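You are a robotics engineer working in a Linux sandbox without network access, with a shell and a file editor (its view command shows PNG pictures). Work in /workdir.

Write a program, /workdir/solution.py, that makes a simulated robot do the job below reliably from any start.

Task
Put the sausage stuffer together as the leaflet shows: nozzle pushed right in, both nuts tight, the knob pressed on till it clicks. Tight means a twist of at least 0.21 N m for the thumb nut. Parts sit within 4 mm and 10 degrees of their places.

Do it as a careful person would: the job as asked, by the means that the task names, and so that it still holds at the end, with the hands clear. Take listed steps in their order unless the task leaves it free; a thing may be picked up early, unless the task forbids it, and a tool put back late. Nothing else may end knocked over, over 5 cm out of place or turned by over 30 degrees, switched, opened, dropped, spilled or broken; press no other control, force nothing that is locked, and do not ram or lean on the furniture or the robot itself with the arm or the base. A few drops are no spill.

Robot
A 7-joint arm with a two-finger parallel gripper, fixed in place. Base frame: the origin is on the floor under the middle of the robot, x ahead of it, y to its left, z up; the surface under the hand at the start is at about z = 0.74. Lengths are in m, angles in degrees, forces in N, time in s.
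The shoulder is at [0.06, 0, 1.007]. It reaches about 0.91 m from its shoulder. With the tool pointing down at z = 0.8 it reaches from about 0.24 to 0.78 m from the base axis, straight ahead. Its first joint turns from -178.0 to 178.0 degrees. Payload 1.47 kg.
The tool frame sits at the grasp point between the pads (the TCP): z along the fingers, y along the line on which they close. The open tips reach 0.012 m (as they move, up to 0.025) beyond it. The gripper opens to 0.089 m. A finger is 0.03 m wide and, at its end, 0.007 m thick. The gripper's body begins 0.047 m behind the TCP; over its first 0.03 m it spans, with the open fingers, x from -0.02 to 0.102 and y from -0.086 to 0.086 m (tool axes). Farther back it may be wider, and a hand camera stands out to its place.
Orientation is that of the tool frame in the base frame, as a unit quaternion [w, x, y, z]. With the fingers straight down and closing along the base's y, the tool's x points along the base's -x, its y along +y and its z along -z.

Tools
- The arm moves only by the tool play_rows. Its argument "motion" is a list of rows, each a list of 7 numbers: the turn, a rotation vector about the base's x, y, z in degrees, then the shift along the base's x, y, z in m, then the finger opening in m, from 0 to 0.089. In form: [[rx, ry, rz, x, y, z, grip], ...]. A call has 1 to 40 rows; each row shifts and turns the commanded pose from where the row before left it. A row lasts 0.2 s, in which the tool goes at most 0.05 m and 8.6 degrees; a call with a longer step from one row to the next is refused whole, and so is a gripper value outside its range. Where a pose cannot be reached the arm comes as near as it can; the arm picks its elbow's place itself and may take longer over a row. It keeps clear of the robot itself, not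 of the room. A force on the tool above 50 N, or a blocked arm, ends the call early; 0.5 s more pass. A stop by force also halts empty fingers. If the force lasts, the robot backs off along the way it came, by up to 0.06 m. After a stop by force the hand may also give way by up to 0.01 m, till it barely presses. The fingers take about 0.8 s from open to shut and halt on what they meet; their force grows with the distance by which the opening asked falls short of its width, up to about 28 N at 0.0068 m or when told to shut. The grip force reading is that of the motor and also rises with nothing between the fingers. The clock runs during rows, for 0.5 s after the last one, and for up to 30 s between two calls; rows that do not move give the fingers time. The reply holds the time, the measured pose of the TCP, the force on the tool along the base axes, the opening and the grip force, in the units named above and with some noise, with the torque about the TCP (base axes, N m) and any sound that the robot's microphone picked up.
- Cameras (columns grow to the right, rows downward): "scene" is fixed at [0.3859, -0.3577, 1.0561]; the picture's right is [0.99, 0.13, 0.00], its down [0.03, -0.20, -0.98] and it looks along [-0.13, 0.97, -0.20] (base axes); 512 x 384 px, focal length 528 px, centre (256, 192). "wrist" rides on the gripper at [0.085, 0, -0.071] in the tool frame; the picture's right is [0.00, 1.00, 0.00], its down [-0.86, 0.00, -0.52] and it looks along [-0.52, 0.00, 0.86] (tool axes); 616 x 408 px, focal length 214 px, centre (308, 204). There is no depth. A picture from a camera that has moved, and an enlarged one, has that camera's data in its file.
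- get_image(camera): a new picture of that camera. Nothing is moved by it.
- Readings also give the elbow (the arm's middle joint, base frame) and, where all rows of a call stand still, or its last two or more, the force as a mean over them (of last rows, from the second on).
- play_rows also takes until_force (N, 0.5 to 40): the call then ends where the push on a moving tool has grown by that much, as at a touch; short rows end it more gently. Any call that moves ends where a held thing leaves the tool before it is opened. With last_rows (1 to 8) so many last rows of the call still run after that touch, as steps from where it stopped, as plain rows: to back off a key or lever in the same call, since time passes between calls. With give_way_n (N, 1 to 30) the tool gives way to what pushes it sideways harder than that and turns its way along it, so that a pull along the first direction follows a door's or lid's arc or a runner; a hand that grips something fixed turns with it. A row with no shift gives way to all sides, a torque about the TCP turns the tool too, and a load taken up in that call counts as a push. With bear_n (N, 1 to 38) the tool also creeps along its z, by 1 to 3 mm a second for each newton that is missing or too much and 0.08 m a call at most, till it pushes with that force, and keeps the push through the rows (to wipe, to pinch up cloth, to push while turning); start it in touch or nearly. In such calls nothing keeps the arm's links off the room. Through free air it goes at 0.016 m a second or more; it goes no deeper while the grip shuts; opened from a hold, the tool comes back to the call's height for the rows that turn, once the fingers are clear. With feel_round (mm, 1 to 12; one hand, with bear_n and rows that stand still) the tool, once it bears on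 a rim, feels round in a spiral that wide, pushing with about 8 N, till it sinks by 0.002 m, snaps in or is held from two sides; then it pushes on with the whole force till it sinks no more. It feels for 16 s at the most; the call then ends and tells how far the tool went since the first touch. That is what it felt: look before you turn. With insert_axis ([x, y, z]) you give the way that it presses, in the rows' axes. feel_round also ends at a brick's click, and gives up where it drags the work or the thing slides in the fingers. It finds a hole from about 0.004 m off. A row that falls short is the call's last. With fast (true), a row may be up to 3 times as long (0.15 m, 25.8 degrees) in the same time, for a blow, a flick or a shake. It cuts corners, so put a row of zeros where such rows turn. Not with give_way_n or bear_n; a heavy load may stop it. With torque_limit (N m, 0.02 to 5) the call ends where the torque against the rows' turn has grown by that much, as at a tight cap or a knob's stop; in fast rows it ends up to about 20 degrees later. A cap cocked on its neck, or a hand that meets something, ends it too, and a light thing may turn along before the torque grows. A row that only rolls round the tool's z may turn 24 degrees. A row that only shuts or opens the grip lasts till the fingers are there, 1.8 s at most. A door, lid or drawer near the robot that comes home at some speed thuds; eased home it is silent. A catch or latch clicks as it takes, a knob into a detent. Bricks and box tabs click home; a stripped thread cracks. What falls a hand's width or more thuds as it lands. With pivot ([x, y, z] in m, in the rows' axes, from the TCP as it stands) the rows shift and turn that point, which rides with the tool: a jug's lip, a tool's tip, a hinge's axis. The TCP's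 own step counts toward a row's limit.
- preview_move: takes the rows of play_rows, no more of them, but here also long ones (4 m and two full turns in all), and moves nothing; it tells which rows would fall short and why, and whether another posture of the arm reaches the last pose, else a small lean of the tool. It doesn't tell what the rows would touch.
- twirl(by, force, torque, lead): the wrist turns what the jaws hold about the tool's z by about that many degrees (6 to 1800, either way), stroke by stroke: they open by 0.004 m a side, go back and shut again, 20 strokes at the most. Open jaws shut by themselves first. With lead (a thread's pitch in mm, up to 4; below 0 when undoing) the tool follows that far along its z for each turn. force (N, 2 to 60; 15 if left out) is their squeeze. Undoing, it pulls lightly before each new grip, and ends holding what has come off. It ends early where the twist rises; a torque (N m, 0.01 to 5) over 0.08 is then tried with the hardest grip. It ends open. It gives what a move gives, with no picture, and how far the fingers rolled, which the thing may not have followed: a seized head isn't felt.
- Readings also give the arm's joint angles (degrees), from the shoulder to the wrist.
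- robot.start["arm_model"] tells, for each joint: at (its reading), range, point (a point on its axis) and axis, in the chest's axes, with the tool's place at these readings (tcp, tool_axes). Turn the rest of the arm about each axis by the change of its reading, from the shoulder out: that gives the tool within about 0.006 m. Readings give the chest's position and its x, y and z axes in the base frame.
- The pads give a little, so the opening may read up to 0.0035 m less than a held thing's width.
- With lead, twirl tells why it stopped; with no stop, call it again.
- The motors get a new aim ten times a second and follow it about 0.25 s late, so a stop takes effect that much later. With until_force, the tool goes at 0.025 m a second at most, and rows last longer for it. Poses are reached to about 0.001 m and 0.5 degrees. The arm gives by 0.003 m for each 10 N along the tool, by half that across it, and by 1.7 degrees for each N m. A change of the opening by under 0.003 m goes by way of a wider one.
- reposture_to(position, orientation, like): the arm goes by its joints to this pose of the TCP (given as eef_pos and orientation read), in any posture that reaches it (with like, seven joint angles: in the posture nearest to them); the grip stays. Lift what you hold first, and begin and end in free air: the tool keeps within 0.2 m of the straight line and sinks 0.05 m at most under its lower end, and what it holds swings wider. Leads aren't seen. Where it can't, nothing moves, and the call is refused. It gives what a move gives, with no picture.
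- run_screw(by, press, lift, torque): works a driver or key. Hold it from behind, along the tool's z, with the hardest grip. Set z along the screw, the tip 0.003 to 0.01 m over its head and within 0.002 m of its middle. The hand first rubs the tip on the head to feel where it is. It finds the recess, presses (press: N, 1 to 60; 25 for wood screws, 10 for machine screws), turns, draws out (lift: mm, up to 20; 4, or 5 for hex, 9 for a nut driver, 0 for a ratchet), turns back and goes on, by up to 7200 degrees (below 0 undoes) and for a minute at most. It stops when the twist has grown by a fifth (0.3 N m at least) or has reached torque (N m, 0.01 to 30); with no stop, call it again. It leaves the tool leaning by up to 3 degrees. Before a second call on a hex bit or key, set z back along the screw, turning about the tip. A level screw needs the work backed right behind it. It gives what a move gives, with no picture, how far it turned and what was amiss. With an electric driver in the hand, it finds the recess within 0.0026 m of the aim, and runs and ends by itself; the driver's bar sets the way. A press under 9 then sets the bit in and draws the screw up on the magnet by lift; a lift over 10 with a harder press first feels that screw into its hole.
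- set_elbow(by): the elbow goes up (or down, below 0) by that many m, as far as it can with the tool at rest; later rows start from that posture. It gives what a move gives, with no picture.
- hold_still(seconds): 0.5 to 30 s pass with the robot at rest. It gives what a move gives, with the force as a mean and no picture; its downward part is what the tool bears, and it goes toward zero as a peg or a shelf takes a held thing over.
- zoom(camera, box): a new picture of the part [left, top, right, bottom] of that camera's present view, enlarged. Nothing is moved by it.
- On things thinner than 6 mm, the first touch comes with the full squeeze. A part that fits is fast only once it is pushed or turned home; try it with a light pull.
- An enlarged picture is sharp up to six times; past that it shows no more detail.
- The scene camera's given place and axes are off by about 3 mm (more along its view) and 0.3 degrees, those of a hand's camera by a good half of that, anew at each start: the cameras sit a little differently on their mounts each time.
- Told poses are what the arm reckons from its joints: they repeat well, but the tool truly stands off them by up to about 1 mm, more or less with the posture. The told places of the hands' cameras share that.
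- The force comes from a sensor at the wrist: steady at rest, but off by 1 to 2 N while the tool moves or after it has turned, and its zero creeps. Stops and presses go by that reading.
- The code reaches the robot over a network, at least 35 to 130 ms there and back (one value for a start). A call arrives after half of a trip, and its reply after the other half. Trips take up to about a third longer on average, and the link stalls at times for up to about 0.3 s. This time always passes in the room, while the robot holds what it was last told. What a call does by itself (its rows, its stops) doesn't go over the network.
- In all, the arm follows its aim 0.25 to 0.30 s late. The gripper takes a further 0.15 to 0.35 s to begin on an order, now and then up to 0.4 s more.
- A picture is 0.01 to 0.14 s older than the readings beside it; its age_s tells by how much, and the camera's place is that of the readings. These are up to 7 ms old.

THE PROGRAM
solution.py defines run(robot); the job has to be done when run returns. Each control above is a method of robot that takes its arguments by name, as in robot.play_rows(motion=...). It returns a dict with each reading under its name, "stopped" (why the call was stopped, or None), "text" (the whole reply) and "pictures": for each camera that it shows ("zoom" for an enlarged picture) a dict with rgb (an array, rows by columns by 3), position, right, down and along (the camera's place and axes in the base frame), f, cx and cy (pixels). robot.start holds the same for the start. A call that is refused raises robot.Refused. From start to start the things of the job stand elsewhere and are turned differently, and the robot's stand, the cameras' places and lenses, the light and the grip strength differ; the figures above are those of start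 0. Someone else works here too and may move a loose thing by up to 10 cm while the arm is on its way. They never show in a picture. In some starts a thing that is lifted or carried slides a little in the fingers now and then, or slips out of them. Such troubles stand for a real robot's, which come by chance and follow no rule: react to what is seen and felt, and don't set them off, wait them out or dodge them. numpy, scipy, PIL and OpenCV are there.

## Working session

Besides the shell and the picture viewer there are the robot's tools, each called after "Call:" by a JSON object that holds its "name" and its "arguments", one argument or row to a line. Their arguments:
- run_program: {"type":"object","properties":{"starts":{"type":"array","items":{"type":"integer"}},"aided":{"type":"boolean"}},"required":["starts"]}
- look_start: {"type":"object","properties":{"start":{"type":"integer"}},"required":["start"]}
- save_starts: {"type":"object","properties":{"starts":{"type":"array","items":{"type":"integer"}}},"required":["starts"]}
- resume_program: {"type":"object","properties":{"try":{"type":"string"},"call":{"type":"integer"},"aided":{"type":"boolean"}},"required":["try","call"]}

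Start 0 reads:
time_s: 0.0
eef_pos: [0.4177, 0.1988, 1.0475]
orientation: [-0.001, 0.001, 1.0, -0.001]
contact_force: [0.0, 0.0, 0.0]
moment: [0.0, 0.0, 0.0]
grip_width: 0.0889
grip_force: 0.0
joint angles: [64.9, -16.1, -31.4, 117.7, -8.6, 76.4, -143.3]
elbow: [0.069, -0.0461, 1.301]
chest position: [-0.0001, -0.0001, 1.007]
chest axes: [[1.0, 0.0, 0.0], [0.0, 1.0, 0.0], [0.0, 0.0, 1.0]]
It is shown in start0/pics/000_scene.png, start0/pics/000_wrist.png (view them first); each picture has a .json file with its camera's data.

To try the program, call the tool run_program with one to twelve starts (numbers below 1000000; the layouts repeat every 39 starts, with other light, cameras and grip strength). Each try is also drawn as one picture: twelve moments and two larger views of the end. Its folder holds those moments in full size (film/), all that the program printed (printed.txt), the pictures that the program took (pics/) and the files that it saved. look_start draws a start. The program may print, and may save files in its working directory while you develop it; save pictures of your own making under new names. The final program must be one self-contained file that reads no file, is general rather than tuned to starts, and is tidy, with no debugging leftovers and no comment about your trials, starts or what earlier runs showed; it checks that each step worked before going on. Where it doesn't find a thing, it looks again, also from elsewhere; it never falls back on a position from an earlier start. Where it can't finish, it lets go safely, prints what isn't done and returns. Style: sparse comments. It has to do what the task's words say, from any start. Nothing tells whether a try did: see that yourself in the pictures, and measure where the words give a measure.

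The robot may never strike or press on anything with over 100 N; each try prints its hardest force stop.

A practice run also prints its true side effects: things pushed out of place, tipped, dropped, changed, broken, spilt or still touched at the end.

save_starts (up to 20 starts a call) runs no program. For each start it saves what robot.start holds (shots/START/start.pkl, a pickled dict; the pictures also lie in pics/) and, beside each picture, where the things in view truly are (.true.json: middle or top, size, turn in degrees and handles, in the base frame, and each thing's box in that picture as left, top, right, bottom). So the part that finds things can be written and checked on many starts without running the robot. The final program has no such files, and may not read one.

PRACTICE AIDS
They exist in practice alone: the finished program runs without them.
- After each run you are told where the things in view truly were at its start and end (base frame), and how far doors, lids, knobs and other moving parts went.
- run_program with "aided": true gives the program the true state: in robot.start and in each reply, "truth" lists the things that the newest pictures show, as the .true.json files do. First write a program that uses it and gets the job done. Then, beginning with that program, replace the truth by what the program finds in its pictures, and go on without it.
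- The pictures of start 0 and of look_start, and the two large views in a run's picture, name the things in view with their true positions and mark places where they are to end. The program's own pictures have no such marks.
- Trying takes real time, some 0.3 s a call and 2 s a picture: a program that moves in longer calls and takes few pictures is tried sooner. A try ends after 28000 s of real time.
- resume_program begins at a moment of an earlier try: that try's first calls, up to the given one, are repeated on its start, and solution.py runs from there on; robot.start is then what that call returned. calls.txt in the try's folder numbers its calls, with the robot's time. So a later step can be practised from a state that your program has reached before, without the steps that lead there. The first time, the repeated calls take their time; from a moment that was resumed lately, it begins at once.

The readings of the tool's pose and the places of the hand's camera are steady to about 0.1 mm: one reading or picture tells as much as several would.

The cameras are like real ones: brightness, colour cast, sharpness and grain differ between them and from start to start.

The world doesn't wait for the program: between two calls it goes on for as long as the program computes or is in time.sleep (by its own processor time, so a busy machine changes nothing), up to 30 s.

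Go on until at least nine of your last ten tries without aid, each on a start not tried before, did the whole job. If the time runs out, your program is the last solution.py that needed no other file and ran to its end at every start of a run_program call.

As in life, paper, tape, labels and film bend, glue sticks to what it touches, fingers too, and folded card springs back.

```bash
cd /workdir; ls -laR . | head -50; cat start0/pics/*.json; nproc; python3 -V
```

```text
.:
total 16
drwxr-xr-x  4 agent agent 4096 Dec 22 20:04 .
drwxr-xr-x 22 root  root  4096 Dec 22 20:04 ..
drwxr-xr-x  2 agent agent 4096 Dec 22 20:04 pics
drwxr-xr-x  3 agent agent 4096 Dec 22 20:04 start0

./pics:
total 8
drwxr-xr-x 2 agent agent 4096 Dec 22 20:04 .
drwxr-xr-x 4 agent agent 4096 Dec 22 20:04 ..

./start0:
total 12
drwxr-xr-x 3 agent agent 4096 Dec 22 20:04 .
drwxr-xr-x 4 agent agent 4096 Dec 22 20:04 ..
drwxr-xr-x 2 agent agent 4096 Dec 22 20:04 pics

./start0/pics:
total 696
drwxr-xr-x 2 agent agent   4096 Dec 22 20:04 .
drwxr-xr-x 3 agent agent   4096 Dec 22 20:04 ..
-rw-r--r-- 1 agent agent    197 Jan  1  1970 000_scene.json
-rw-r--r-- 1 agent agent 341303 Jan  1  1970 000_scene.png
-rw-r--r-- 1 agent agent    197 Jan  1  1970 000_wrist.json
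-rw-r--r-- 1 agent agent 350699 Jan  1  1970 000_wrist.png
{"position": [0.3859, -0.3577, 1.0561], "right": [0.9915, 0.1299, 0.0], "down": [0.0257, -0.1964, -0.9802], "along": [-0.1273, 0.9719, -0.198], "f": 527.5, "cx": 256.0, "cy": 192.0, "age_s": 0.033}{"position": [0.3328, 0.2005, 1.1191], "right": [0.0022, 1.0, -0.0012], "down": [0.8573, -0.0012, 0.5148], "along": [0.5148, -0.0021, -0.8573], "f": 214.5, "cx": 308.0, "cy": 204.0, "age_s": 0.045}2
Python 3.13.15
```

View /workdir/start0/pics/000_scene.png

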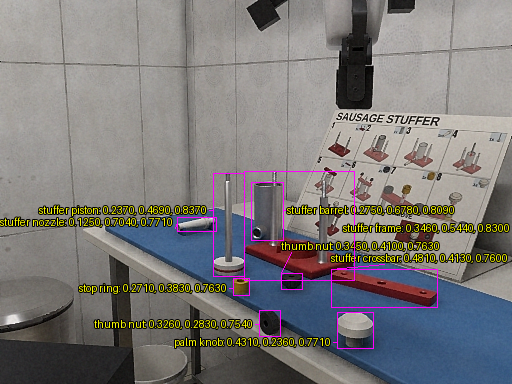

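View /workdir/start0/pics/000_wrist.png

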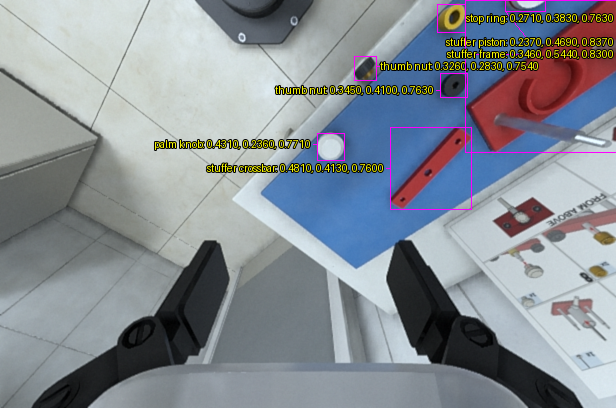

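Call:
{"name": "save_starts", "arguments": {
  "starts": [0,1,2,3,4,5,6,7,8,9,10,11,12,13,14,15,16,17,18,19]
}}

```text
shots/0: start.pkl, pics/000_scene.true.json, pics/000_wrist.true.json
shots/1: start.pkl, pics/000_scene.true.json, pics/000_wrist.true.json
shots/2: start.pkl, pics/000_scene.true.json, pics/000_wrist.true.json
shots/3: start.pkl, pics/000_scene.true.json, pics/000_wrist.true.json
shots/4: start.pkl, pics/000_scene.true.json, pics/000_wrist.true.json
shots/5: start.pkl, pics/000_scene.true.json, pics/000_wrist.true.json
shots/6: start.pkl, pics/000_scene.true.json, pics/000_wrist.true.json
shots/7: start.pkl, pics/000_scene.true.json, pics/000_wrist.true.json
shots/8: start.pkl, pics/000_scene.true.json, pics/000_wrist.true.json
shots/9: start.pkl, pics/000_scene.true.json, pics/000_wrist.true.json
shots/10: start.pkl, pics/000_scene.true.json, pics/000_wrist.true.json
shots/11: start.pkl, pics/000_scene.true.json, pics/000_wrist.true.json
shots/12: start.pkl, pics/000_scene.true.json, pics/000_wrist.true.json
shots/13: start.pkl, pics/000_scene.true.json, pics/000_wrist.true.json
shots/14: start.pkl, pics/000_scene.true.json, pics/000_wrist.true.json
shots/15: start.pkl, pics/000_scene.true.json, pics/000_wrist.true.json
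shots/16: start.pkl, pics/000_scene.true.json, pics/000_wrist.true.json
shots/17: start.pkl, pics/000_scene.true.json, pics/000_wrist.true.json
shots/18: start.pkl, pics/000_scene.true.json, pics/000_wrist.true.json
shots/19: start.pkl, pics/000_scene.true.json, pics/000_wrist.true.json
```

```bash
cd /workdir; cat > solution.py <<'E'
import numpy as np, pickle
from PIL import Image
def run(robot):
    s=robot.start
    print({k:v for k,v in s.items() if k!='pictures'})
    for i,box in enumerate([[300,100,512,290],[310,105,410,185],[400,115,505,195],[290,150,400,240],[380,160,490,250],[380,200,490,290],[170,160,300,300],[240,160,370,300],[220,260,440,360]]):
        r=robot.zoom(camera='scene',box=box)
        p=r['pictures']['zoom']
        print({k:v for k,v in p.items() if k!='rgb'},p['rgb'].shape)
        Image.fromarray(p['rgb']).save(f'z{i}.png')
    print(r)
E
```

```text
(no output)
```

Call:
{"name": "run_program", "arguments": {
  "starts": [0],
  "aided": true
}}

```text
start 0: the program ran to its end; ended at 2 s after 9 calls; force stops 0; side effects: none; picture: runs/002_start0/film.png
truly, at the start (base frame, m): stuffer barrel middle [0.275, 0.678, 0.809], turned -20.0 degrees; stuffer nozzle middle [0.125, 0.704, 0.771], turned -45.0 degrees; stuffer piston middle [0.237, 0.469, 0.837], turned 75.0 degrees; stuffer crossbar middle [0.481, 0.413, 0.76], turned 149.0 degrees; stop ring middle [0.271, 0.383, 0.763], turned 6.0 degrees; thumb nut middle [0.345, 0.41, 0.763], turned 86.0 degrees; thumb nut middle [0.326, 0.283, 0.754], turned -45.0 degrees; palm knob middle [0.431, 0.236, 0.771], turned 105.0 degrees; stuffer frame middle [0.346, 0.544, 0.83], turned -45.0 degrees
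truly, at the end (base frame, m): stuffer barrel middle [0.275, 0.678, 0.809], turned -20.0 degrees; stuffer nozzle middle [0.125, 0.704, 0.771], turned -45.0 degrees; stuffer piston middle [0.237, 0.469, 0.837], turned 75.0 degrees; stuffer crossbar middle [0.481, 0.413, 0.76], turned 149.0 degrees; stop ring middle [0.271, 0.383, 0.763], turned 6.0 degrees; thumb nut middle [0.345, 0.41, 0.763], turned 86.0 degrees; thumb nut middle [0.326, 0.283, 0.754], turned -45.0 degrees; palm knob middle [0.431, 0.236, 0.771], turned 105.0 degrees; stuffer frame middle [0.346, 0.544, 0.83], turned -45.0 degrees
w': -20.0, 'tilt': 0, 'foot_top_z': [0.754, 0.864]}, {'name': 'stuffer nozzle', 'centre': [0.125, 0.704, 0.771], 'size': [0.026, 0.026, 0.088], 'yaw': -45.0, 'tilt': 90, 'foot_top_z': [0.758, 0.784]}, {'name': 'stuffer piston', 'centre': [0.237, 0.469, 0.837], 'size': [0.051, 0.049, 0.167], 'yaw': 75.0, 'tilt': 0, 'foot_top_z': [0.754, 0.921]}, {'name': 'stuffer crossbar', 'centre': [0.481, 0.413, 0.76], 'size': [0.16, 0.03, 0.013], 'yaw': 149.0, 'tilt': 0, 'foot_top_z': [0.754, 0.767]}, {'name': 'stop ring', 'centre': [0.271, 0.383, 0.763], 'size': [0.024, 0.023, 0.018], 'yaw': 6.0, 'tilt': 0, 'foot_top_z': [0.754, 0.772]}, {'name': 'thumb nut', 'centre': [0.345, 0.41, 0.763], 'size': [0.03, 0.029, 0.018], 'yaw': 86.0, 'tilt': 0, 'foot_top_z': [0.754, 0.772]}, {'name': 'thumb nut', 'centre': [0.326, 0.283, 0.754], 'size': [0.03, 0.029, 0.018], 'yaw': -45.0, 'tilt': 90, 'foot_top_z': [0.734, 0.775]}, {'name': 'palm knob', 'centre': [0.431, 0.236, 0.771], 'size': [0.042, 0.042, 0.034], 'yaw': 105.0, 'tilt': 0, 'foot_top_z': [0.754, 0.788]}, {'name': 'stuffer frame', 'centre': [0.346, 0.544, 0.83], 'size': [0.18, 0.1, 0.153], 'yaw': -45.0, 'tilt': 0, 'foot_top_z': [0.754, 0.907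]}], 'pictures': {'zoom': {'position': array([ 0.3859, -0.3577,  1.0561]), 'right': array([0.9915, 0.1299, 0.    ]), 'down': array([ 0.0257, -0.1964, -0.9802]), 'along': array([-0.1273,  0.9719, -0.198 ]), 'f': 1227.7, 'cx': 83.8, 'cy': -62.8, 'age_s': 0.03, 'rgb': array([[[ 58,  84, 117],
        [ 66,  87, 121],
        [ 66,  88, 122],
        ...,
        [136, 128, 123],
        [ 92,  85,  78],
        [ 50,  45,  38]],

       [[ 59,  85, 120],
        [ 64,  86, 121],
        [ 63,  85, 120],
        ...,
        [132, 124, 120],
        [164, 158, 152],
        [192, 187, 180]],

       [[ 62,  87, 121],
        [ 62,  83, 119],
        [ 61,  84, 118],
        ...,
        [149, 143, 138],
        [101,  96,  90],
        [ 64,  60,  52]],

       ...,

       [[ 69,  70,  65],
        [ 72,  71,  65],
        [ 74,  71,  67],
        ...,
        [ 60,  87, 125],
        [ 59,  87, 125],
        [ 58,  88, 125]],

       [[ 70,  67,  66],
        [ 72,  70,  68],
        [ 78,  76,  74],
        ...,
        [ 61,  87, 126],
        [ 61,  88, 125],
        [ 58,  87, 125]],

       [[ 74,  70,  70],
        [ 72,  68,  65],
        [ 74,  72,  70],
        ...,
        [ 64,  89, 130],
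        [ 58,  85, 123],
        [ 60,  87, 127]]], shape=(384, 512, 3), dtype=uint8)}}}
```

```bash
cd /workdir; ls -R runs | head -60; head -c 5000 runs/002_start0/printed.txt; cat shots/0/pics/000_scene.true.json
```

```text
runs:
002_start0

runs/002_start0:
calls.txt
film
film.png
pics
printed.txt
solution.py
z0.png
z1.png
z2.png
z3.png
z4.png
z5.png
z6.png
z7.png
z8.png

runs/002_start0/film:
00_0s.png
01_0s.png
02_0s.png
03_0s.png
04_0s.png
05_0s.png
06_2s.png
07_2s.png
08_2s.png
09_2s.png
10_2s.png
11_2s.png

runs/002_start0/pics:
000_scene.json
000_scene.png
000_wrist.json
000_wrist.png
001_zoom.json
001_zoom.png
002_zoom.json
002_zoom.png
003_zoom.json
003_zoom.png
004_zoom.json
004_zoom.png
005_zoom.json
005_zoom.png
006_zoom.json
006_zoom.png
007_zoom.json
007_zoom.png
008_zoom.json
008_zoom.png
009_zoom.json
009_zoom.png
{'stopped': None, 'text': 'time_s: 0.0\neef_pos: [0.4177, 0.1988, 1.0475]\norientation: [-0.001, 0.001, 1.0, -0.001]\ncontact_force: [0.0, 0.0, 0.0]\nmoment: [0.0, 0.0, 0.0]\ngrip_width: 0.0889\ngrip_force: 0.0\njoint angles: [64.9, -16.1, -31.4, 117.7, -8.6, 76.4, -143.3]\nelbow: [0.069, -0.0461, 1.301]\nchest position: [-0.0001, -0.0001, 1.007]\nchest axes: [[1.0, 0.0, 0.0], [0.0, 1.0, 0.0], [0.0, 0.0, 1.0]]', 'time_s': 0.0, 'eef_pos': [0.4177, 0.1988, 1.0475], 'orientation': [-0.001, 0.001, 1.0, -0.001], 'contact_force': [0.0, 0.0, 0.0], 'moment': [0.0, 0.0, 0.0], 'grip_width': 0.0889, 'grip_force': 0.0, 'joint angles': [64.9, -16.1, -31.4, 117.7, -8.6, 76.4, -143.3], 'elbow': [0.069, -0.0461, 1.301], 'chest position': [-0.0001, -0.0001, 1.007], 'chest axes': [[1.0, 0.0, 0.0], [0.0, 1.0, 0.0], [0.0, 0.0, 1.0]], 'truth': [{'name': 'stuffer barrel', 'centre': [0.275, 0.678, 0.809], 'size': [0.058, 0.08, 0.11], 'yaw': -20.0, 'tilt': 0, 'foot_top_z':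 [0.754, 0.864]}, {'name': 'stuffer nozzle', 'centre': [0.125, 0.704, 0.771], 'size': [0.026, 0.026, 0.088], 'yaw': -45.0, 'tilt': 90, 'foot_top_z': [0.758, 0.784]}, {'name': 'stuffer piston', 'centre': [0.237, 0.469, 0.837], 'size': [0.051, 0.049, 0.167], 'yaw': 75.0, 'tilt': 0, 'foot_top_z': [0.754, 0.921]}, {'name': 'stuffer crossbar', 'centre': [0.481, 0.413, 0.76], 'size': [0.16, 0.03, 0.013], 'yaw': 149.0, 'tilt': 0, 'foot_top_z': [0.754, 0.767]}, {'name': 'stop ring', 'centre': [0.271, 0.383, 0.763], 'size': [0.024, 0.023, 0.018], 'yaw': 6.0, 'tilt': 0, 'foot_top_z': [0.754, 0.772]}, {'name': 'thumb nut', 'centre': [0.345, 0.41, 0.763], 'size': [0.03, 0.029, 0.018], 'yaw': 86.0, 'tilt': 0, 'foot_top_z': [0.754, 0.772]}, {'name': 'thumb nut', 'centre': [0.326, 0.283, 0.754], 'size': [0.03, 0.029, 0.018], 'yaw': -45.0, 'tilt': 90, 'foot_top_z': [0.734, 0.775]}, {'name': 'palm knob', 'centre': [0.431, 0.236, 0.771], 'size': [0.042, 0.042, 0.034], 'yaw': 105.0, 'tilt': 0, 'foot_top_z': [0.754, 0.788]}, {'name': 'stuffer frame', 'centre': [0.346, 0.544, 0.83], 'size': [0.18, 0.1, 0.153], 'yaw': -45.0, 'tilt': 0, 'foot_top_z': [0.754, 0.907]}], 'arm_model': {'at': [64.94, -16.13, -31.37, 117.71, -8.57, 76.4, -143.26], 'range': [[-175.0, 175.0], [-116.0, 118.0], [-175.0, 175.0], [-3.0, 181.0], [-175.0, 175.0], [-95.0, 178.0], [-175.0, 175.0]], 'point': [[0.06, 0.0, 0.0], [0.06, 0.0, 0.0], [0.0255, -0.0737, 0.2815], [0.0685, -0.0463, 0.2939], [0.357, 0.1537, 0.2873], [0.357, 0.1537, 0.2873], [0.4179, 0.199, 0.1902]], 'axis': [[0.0, 0.0, 1.0], [-0.9058, 0.4236, 0.0], [-0.1177, -0.2517, 0.9606], [-0.5616, 0.8147, 0.1447], [0.7798, 0.5796, -0.2367], [-0.5965, 0.8026, -0.0001], [-0.0012, -0.0011, -1.0]], 'slides': [False, False, False, False, False, False, False], 'tcp': [0.4177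, 0.1988, 0.0404], 'tool_axes': [[-1.0, 0.0021, 0.0012], [0.0021, 1.0, -0.0011], [-0.0012, -0.0011, -1.0]]}}
{'position': array([ 0.3859, -0.3577,  1.0561]), 'right': array([0.9915, 0.1299, 0.    ]), 'down': array([ 0.0257, -0.1964, -0.9802]), 'along': array([-0.1273,  0.9719, -0.198 ]), 'f': 1066.1, 'cx': -5.4, 'cy': 185.9, 'age_s': 0.026} (384, 512, 3)
{'position': array([ 0.3859, -0.3577,  1.0561]), 'right': array([0.9915, 0.1299, 0.    ]), 'down': array([ 0.0257, -0.1964, -0.9802]), 'along': array([-0.1273,  0.9719, -0.198 ]), 'f': 2532.1, 'cx': -243.2, 'cy': 417.6, 'age_s': 0.049} (384, 512, 3)
{'position': array([ 0.3859, -0.3577,  1.0561]), 'right': array([0.9915, 0.1299, 0.    ]), 'down': array([ 0.0257, -0.1964, -0.9802]), 'along': array([-0.1273,  0.9719, -0.198 ]), 'f': 2532.1, 'cx': -687.2, 'cy': 369.6, 'age_s': 0.036} (384, 512, 3)
{'position': array([ 0.3859, -0.3577,  1.0561]), 'right': array([0.9915, 0.1299, 0.    ]), 'down': array([ 0.0257, -0.1964, -0.9802]), 'along': array([-0.1273,  0.9719, -0.198 ]), 'f': 2250.7, 'cx': -123.7, 'cy': 179.2, 'age_s': 0.035} (384, 512, 3)
{'position': array([ 0.3859, -0.3577,  1.0561]), 'right': array([0.9915, 0.1299, 0.    ]), 'down': array([ 0.0257, -0.1964, -0.9802]), 'along': array([-0.1273,  0.9719, -0.198 ]), 'f': 2250.7, 'cx': -507.7, 'cy': 136.5, 'age_s': 0.045} (384, 512, 3)
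{'position': array([ 0.3859, -0.3577,  1.0561]), 'right': array([0.9915, 0.1299, 0.    ]), 'down': array([ 0.0257, -0.1964, -0.9802]), 'along': array([-0.1273,  0.9719, -0.198 ]), 'f': 2250.7, 'cx': -507.7, 'cy': -34.1, 'age_s': 0.034} (384, 512, 3)
{'position': array([ 0.3859, -0.3577,  1.0561]), 'right': array([0.9915, 0.1299, 0.    ]), 'down': array([ 0.0257, -0.1964, -0.9802]), 'along': array([-0.1273,  0.9719, -0.198 ]), 'f': 1446.9, 'cx': 313.6, 'cy': 87.8, 'age_s': 0.021} (384, 512, 3)
{'position': array([ 0.3859, -0.3577,  1.0561]), 'right': array([0.9915, 0.1299, 0.    ]), 'down': array([ 0.0257, -0.1964, -0.9802]), 'along': array([-0.1273,  0.9719, -0.198 ]), 'f': 1446.9, 'cx': 121.6, 'cy': 87.8, 'age_s': 0.03} (384, 512, 3)
{'position': array([ 0.3859, -0.3577,  1.0561]), 'right': array([0.9915, 0.1299, 0.    ]), 'down': array([ 0.0257, -0.1964, -0.9802{"time_s": 0.0, "things": [{"name": "stuffer barrel", "centre": [0.275, 0.678, 0.809], "size": [0.058, 0.08, 0.11], "yaw": -20.0, "tilt": 0, "foot_top_z": [0.754, 0.864], "box": [251, 182, 283, 240]}, {"name": "stuffer nozzle", "centre": [0.125, 0.704, 0.771], "size": [0.026, 0.026, 0.088], "yaw": -45.0, "tilt": 90, "foot_top_z": [0.758, 0.784], "box": [177, 217, 216, 231]}, {"name": "stuffer piston", "centre": [0.237, 0.469, 0.837], "size": [0.051, 0.049, 0.167], "yaw": 75.0, "tilt": 0, "foot_top_z": [0.754, 0.921], "box": [213, 173, 244, 276]}, {"name": "stuffer crossbar", "centre": [0.481, 0.413, 0.76], "size": [0.16, 0.03, 0.013], "yaw": 149.0, "tilt": 0, "foot_top_z": [0.754, 0.767], "box": [331, 269, 437, 307]}, {"name": "stop ring", "centre": [0.271, 0.383, 0.763], "size": [0.024, 0.023, 0.018], "yaw": 6.0, "tilt": 0, "foot_top_z": [0.754, 0.772], "box": [233, 278, 249, 295]}, {"name": "thumb nut", "centre":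 [0.345, 0.41, 0.763], "size": [0.03, 0.029, 0.018], "yaw": 86.0, "tilt": 0, "foot_top_z": [0.754, 0.772], "box": [281, 273, 302, 289]}, {"name": "thumb nut", "centre": [0.326, 0.283, 0.754], "size": [0.03, 0.029, 0.018], "yaw": -45.0, "tilt": 90, "foot_top_z": [0.734, 0.775], "box": [259, 310, 280, 336]}, {"name": "palm knob", "centre": [0.431, 0.236, 0.771], "size": [0.042, 0.042, 0.034], "yaw": 105.0, "tilt": 0, "foot_top_z": [0.754, 0.788], "box": [337, 312, 373, 348]}, {"name": "stuffer frame", "centre": [0.346, 0.544, 0.83], "size": [0.18, 0.1, 0.153], "yaw": -45.0, "tilt": 0, "foot_top_z": [0.754, 0.907], "box": [244, 171, 354, 280]}]}
```

```bash
cd /workdir/runs/002_start0; mkdir -p /workdir/tmp; cat > /workdir/mont.py <<'E'
import sys
from PIL import Image
def mont(files,out,cols=3,scale=1.0):
    ims=[Image.open(f).convert('RGB') if isinstance(f,str) else f for f in files]
    ims=[i.resize((int(i.width*scale),int(i.height*scale)),Image.LANCZOS) for i in ims]
    w=max(i.width for i in ims);h=max(i.height for i in ims)
    rows=(len(ims)+cols-1)//cols
    M=Image.new('RGB',(w*cols,h*rows))
    for k,i in enumerate(ims): M.paste(i,(k%cols*w,k//cols*h))
    M.save(out)
if __name__=='__main__':
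    mont(sys.argv[4:],sys.argv[1],int(sys.argv[2]),float(sys.argv[3]))
E
python3 /workdir/mont.py /workdir/tmp/m.png 3 1.2 z?.png
```

```text
(no output)
```

View /workdir/tmp/m.png

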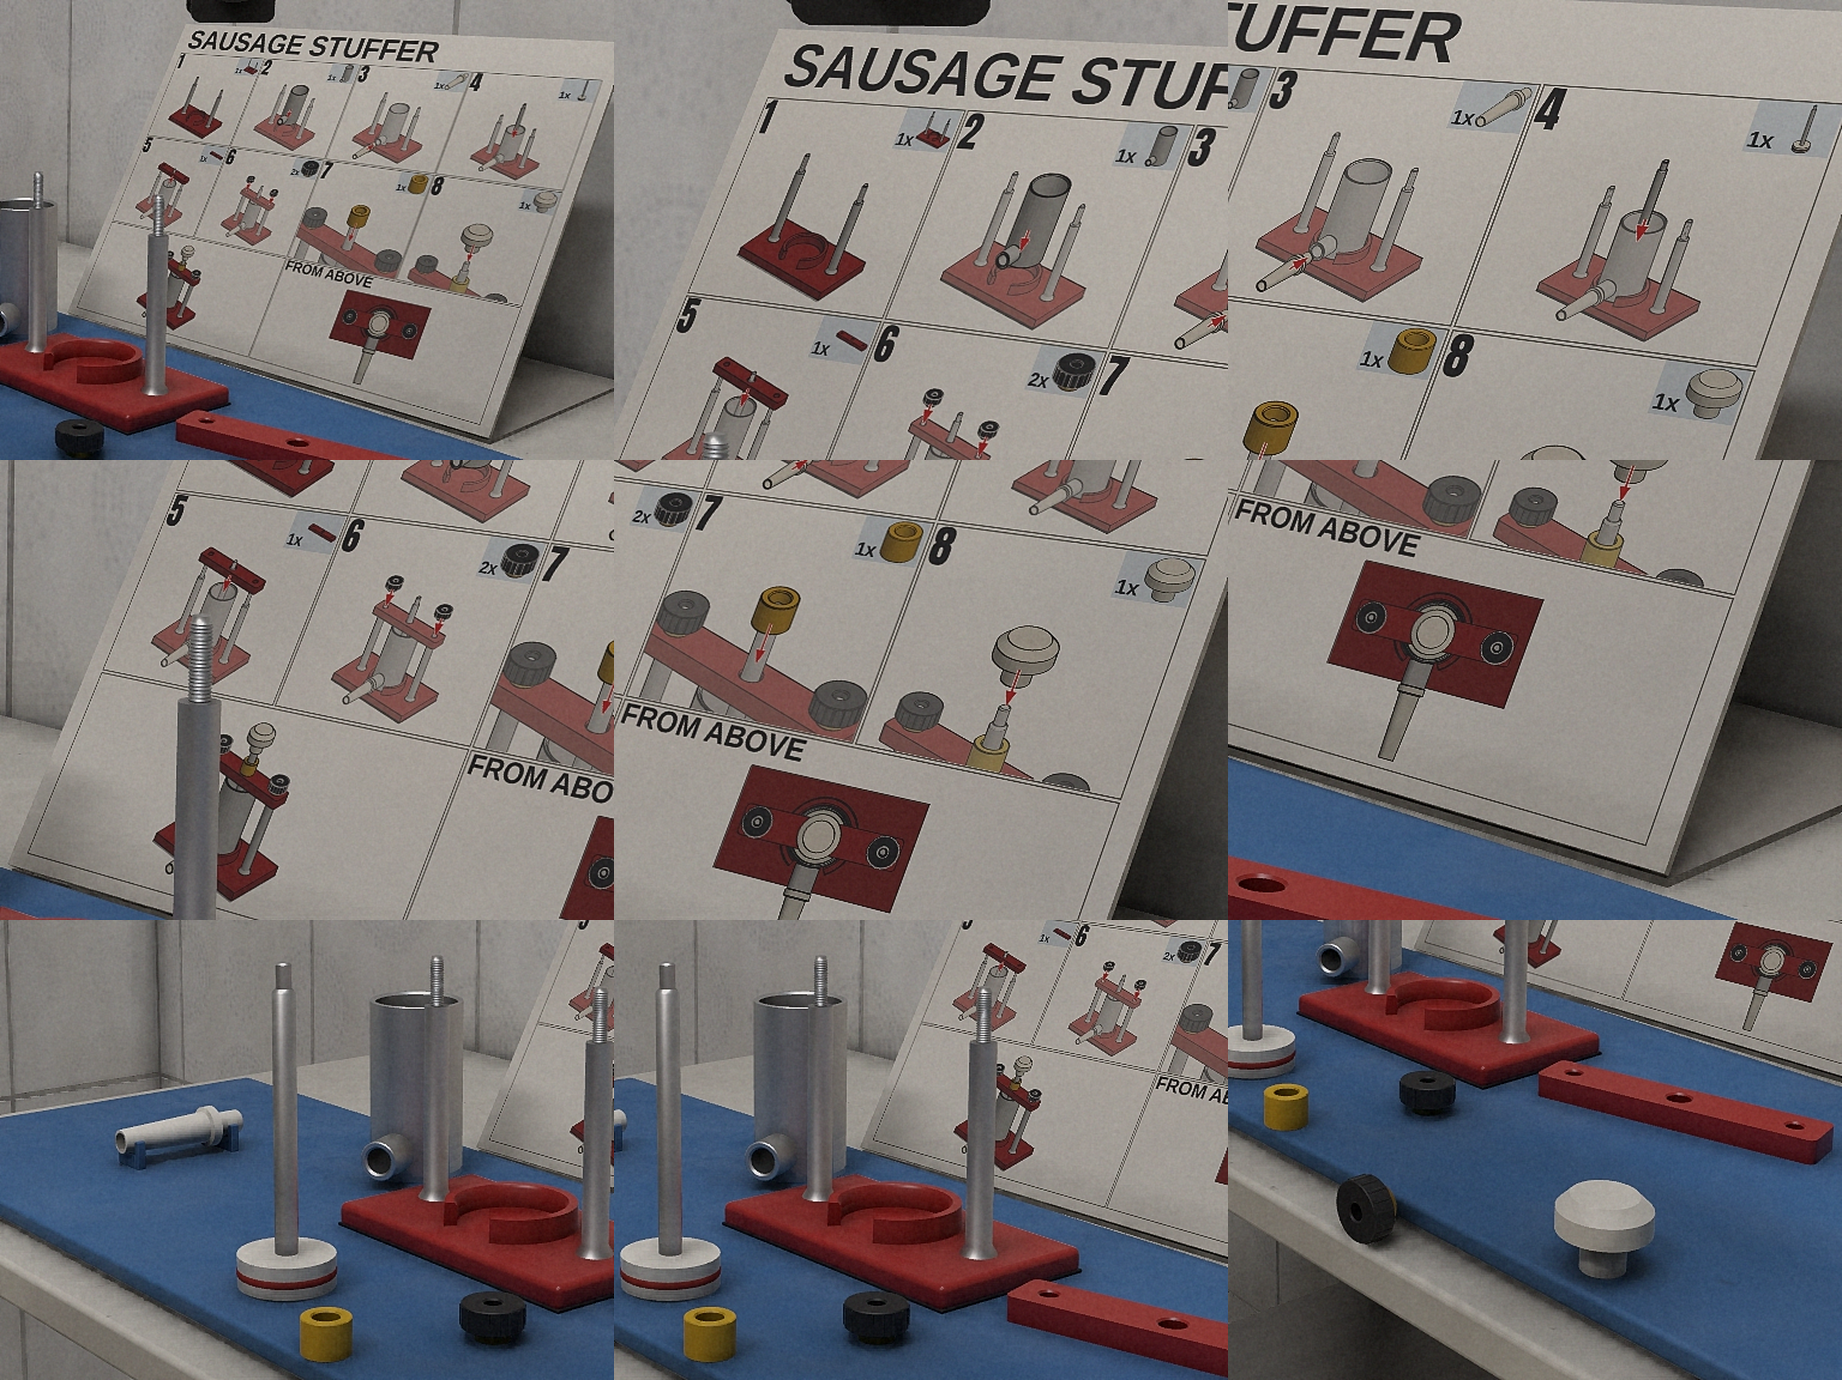

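Call:
{"name": "save_starts", "arguments": {
  "starts": [20,21,22,23,24,25]
}}

```text
shots/20: start.pkl, pics/000_scene.true.json, pics/000_wrist.true.json
shots/21: start.pkl, pics/000_scene.true.json, pics/000_wrist.true.json
shots/22: start.pkl, pics/000_scene.true.json, pics/000_wrist.true.json
shots/23: start.pkl, pics/000_scene.true.json, pics/000_wrist.true.json
shots/24: start.pkl, pics/000_scene.true.json, pics/000_wrist.true.json
shots/25: start.pkl, pics/000_scene.true.json, pics/000_wrist.true.json
```

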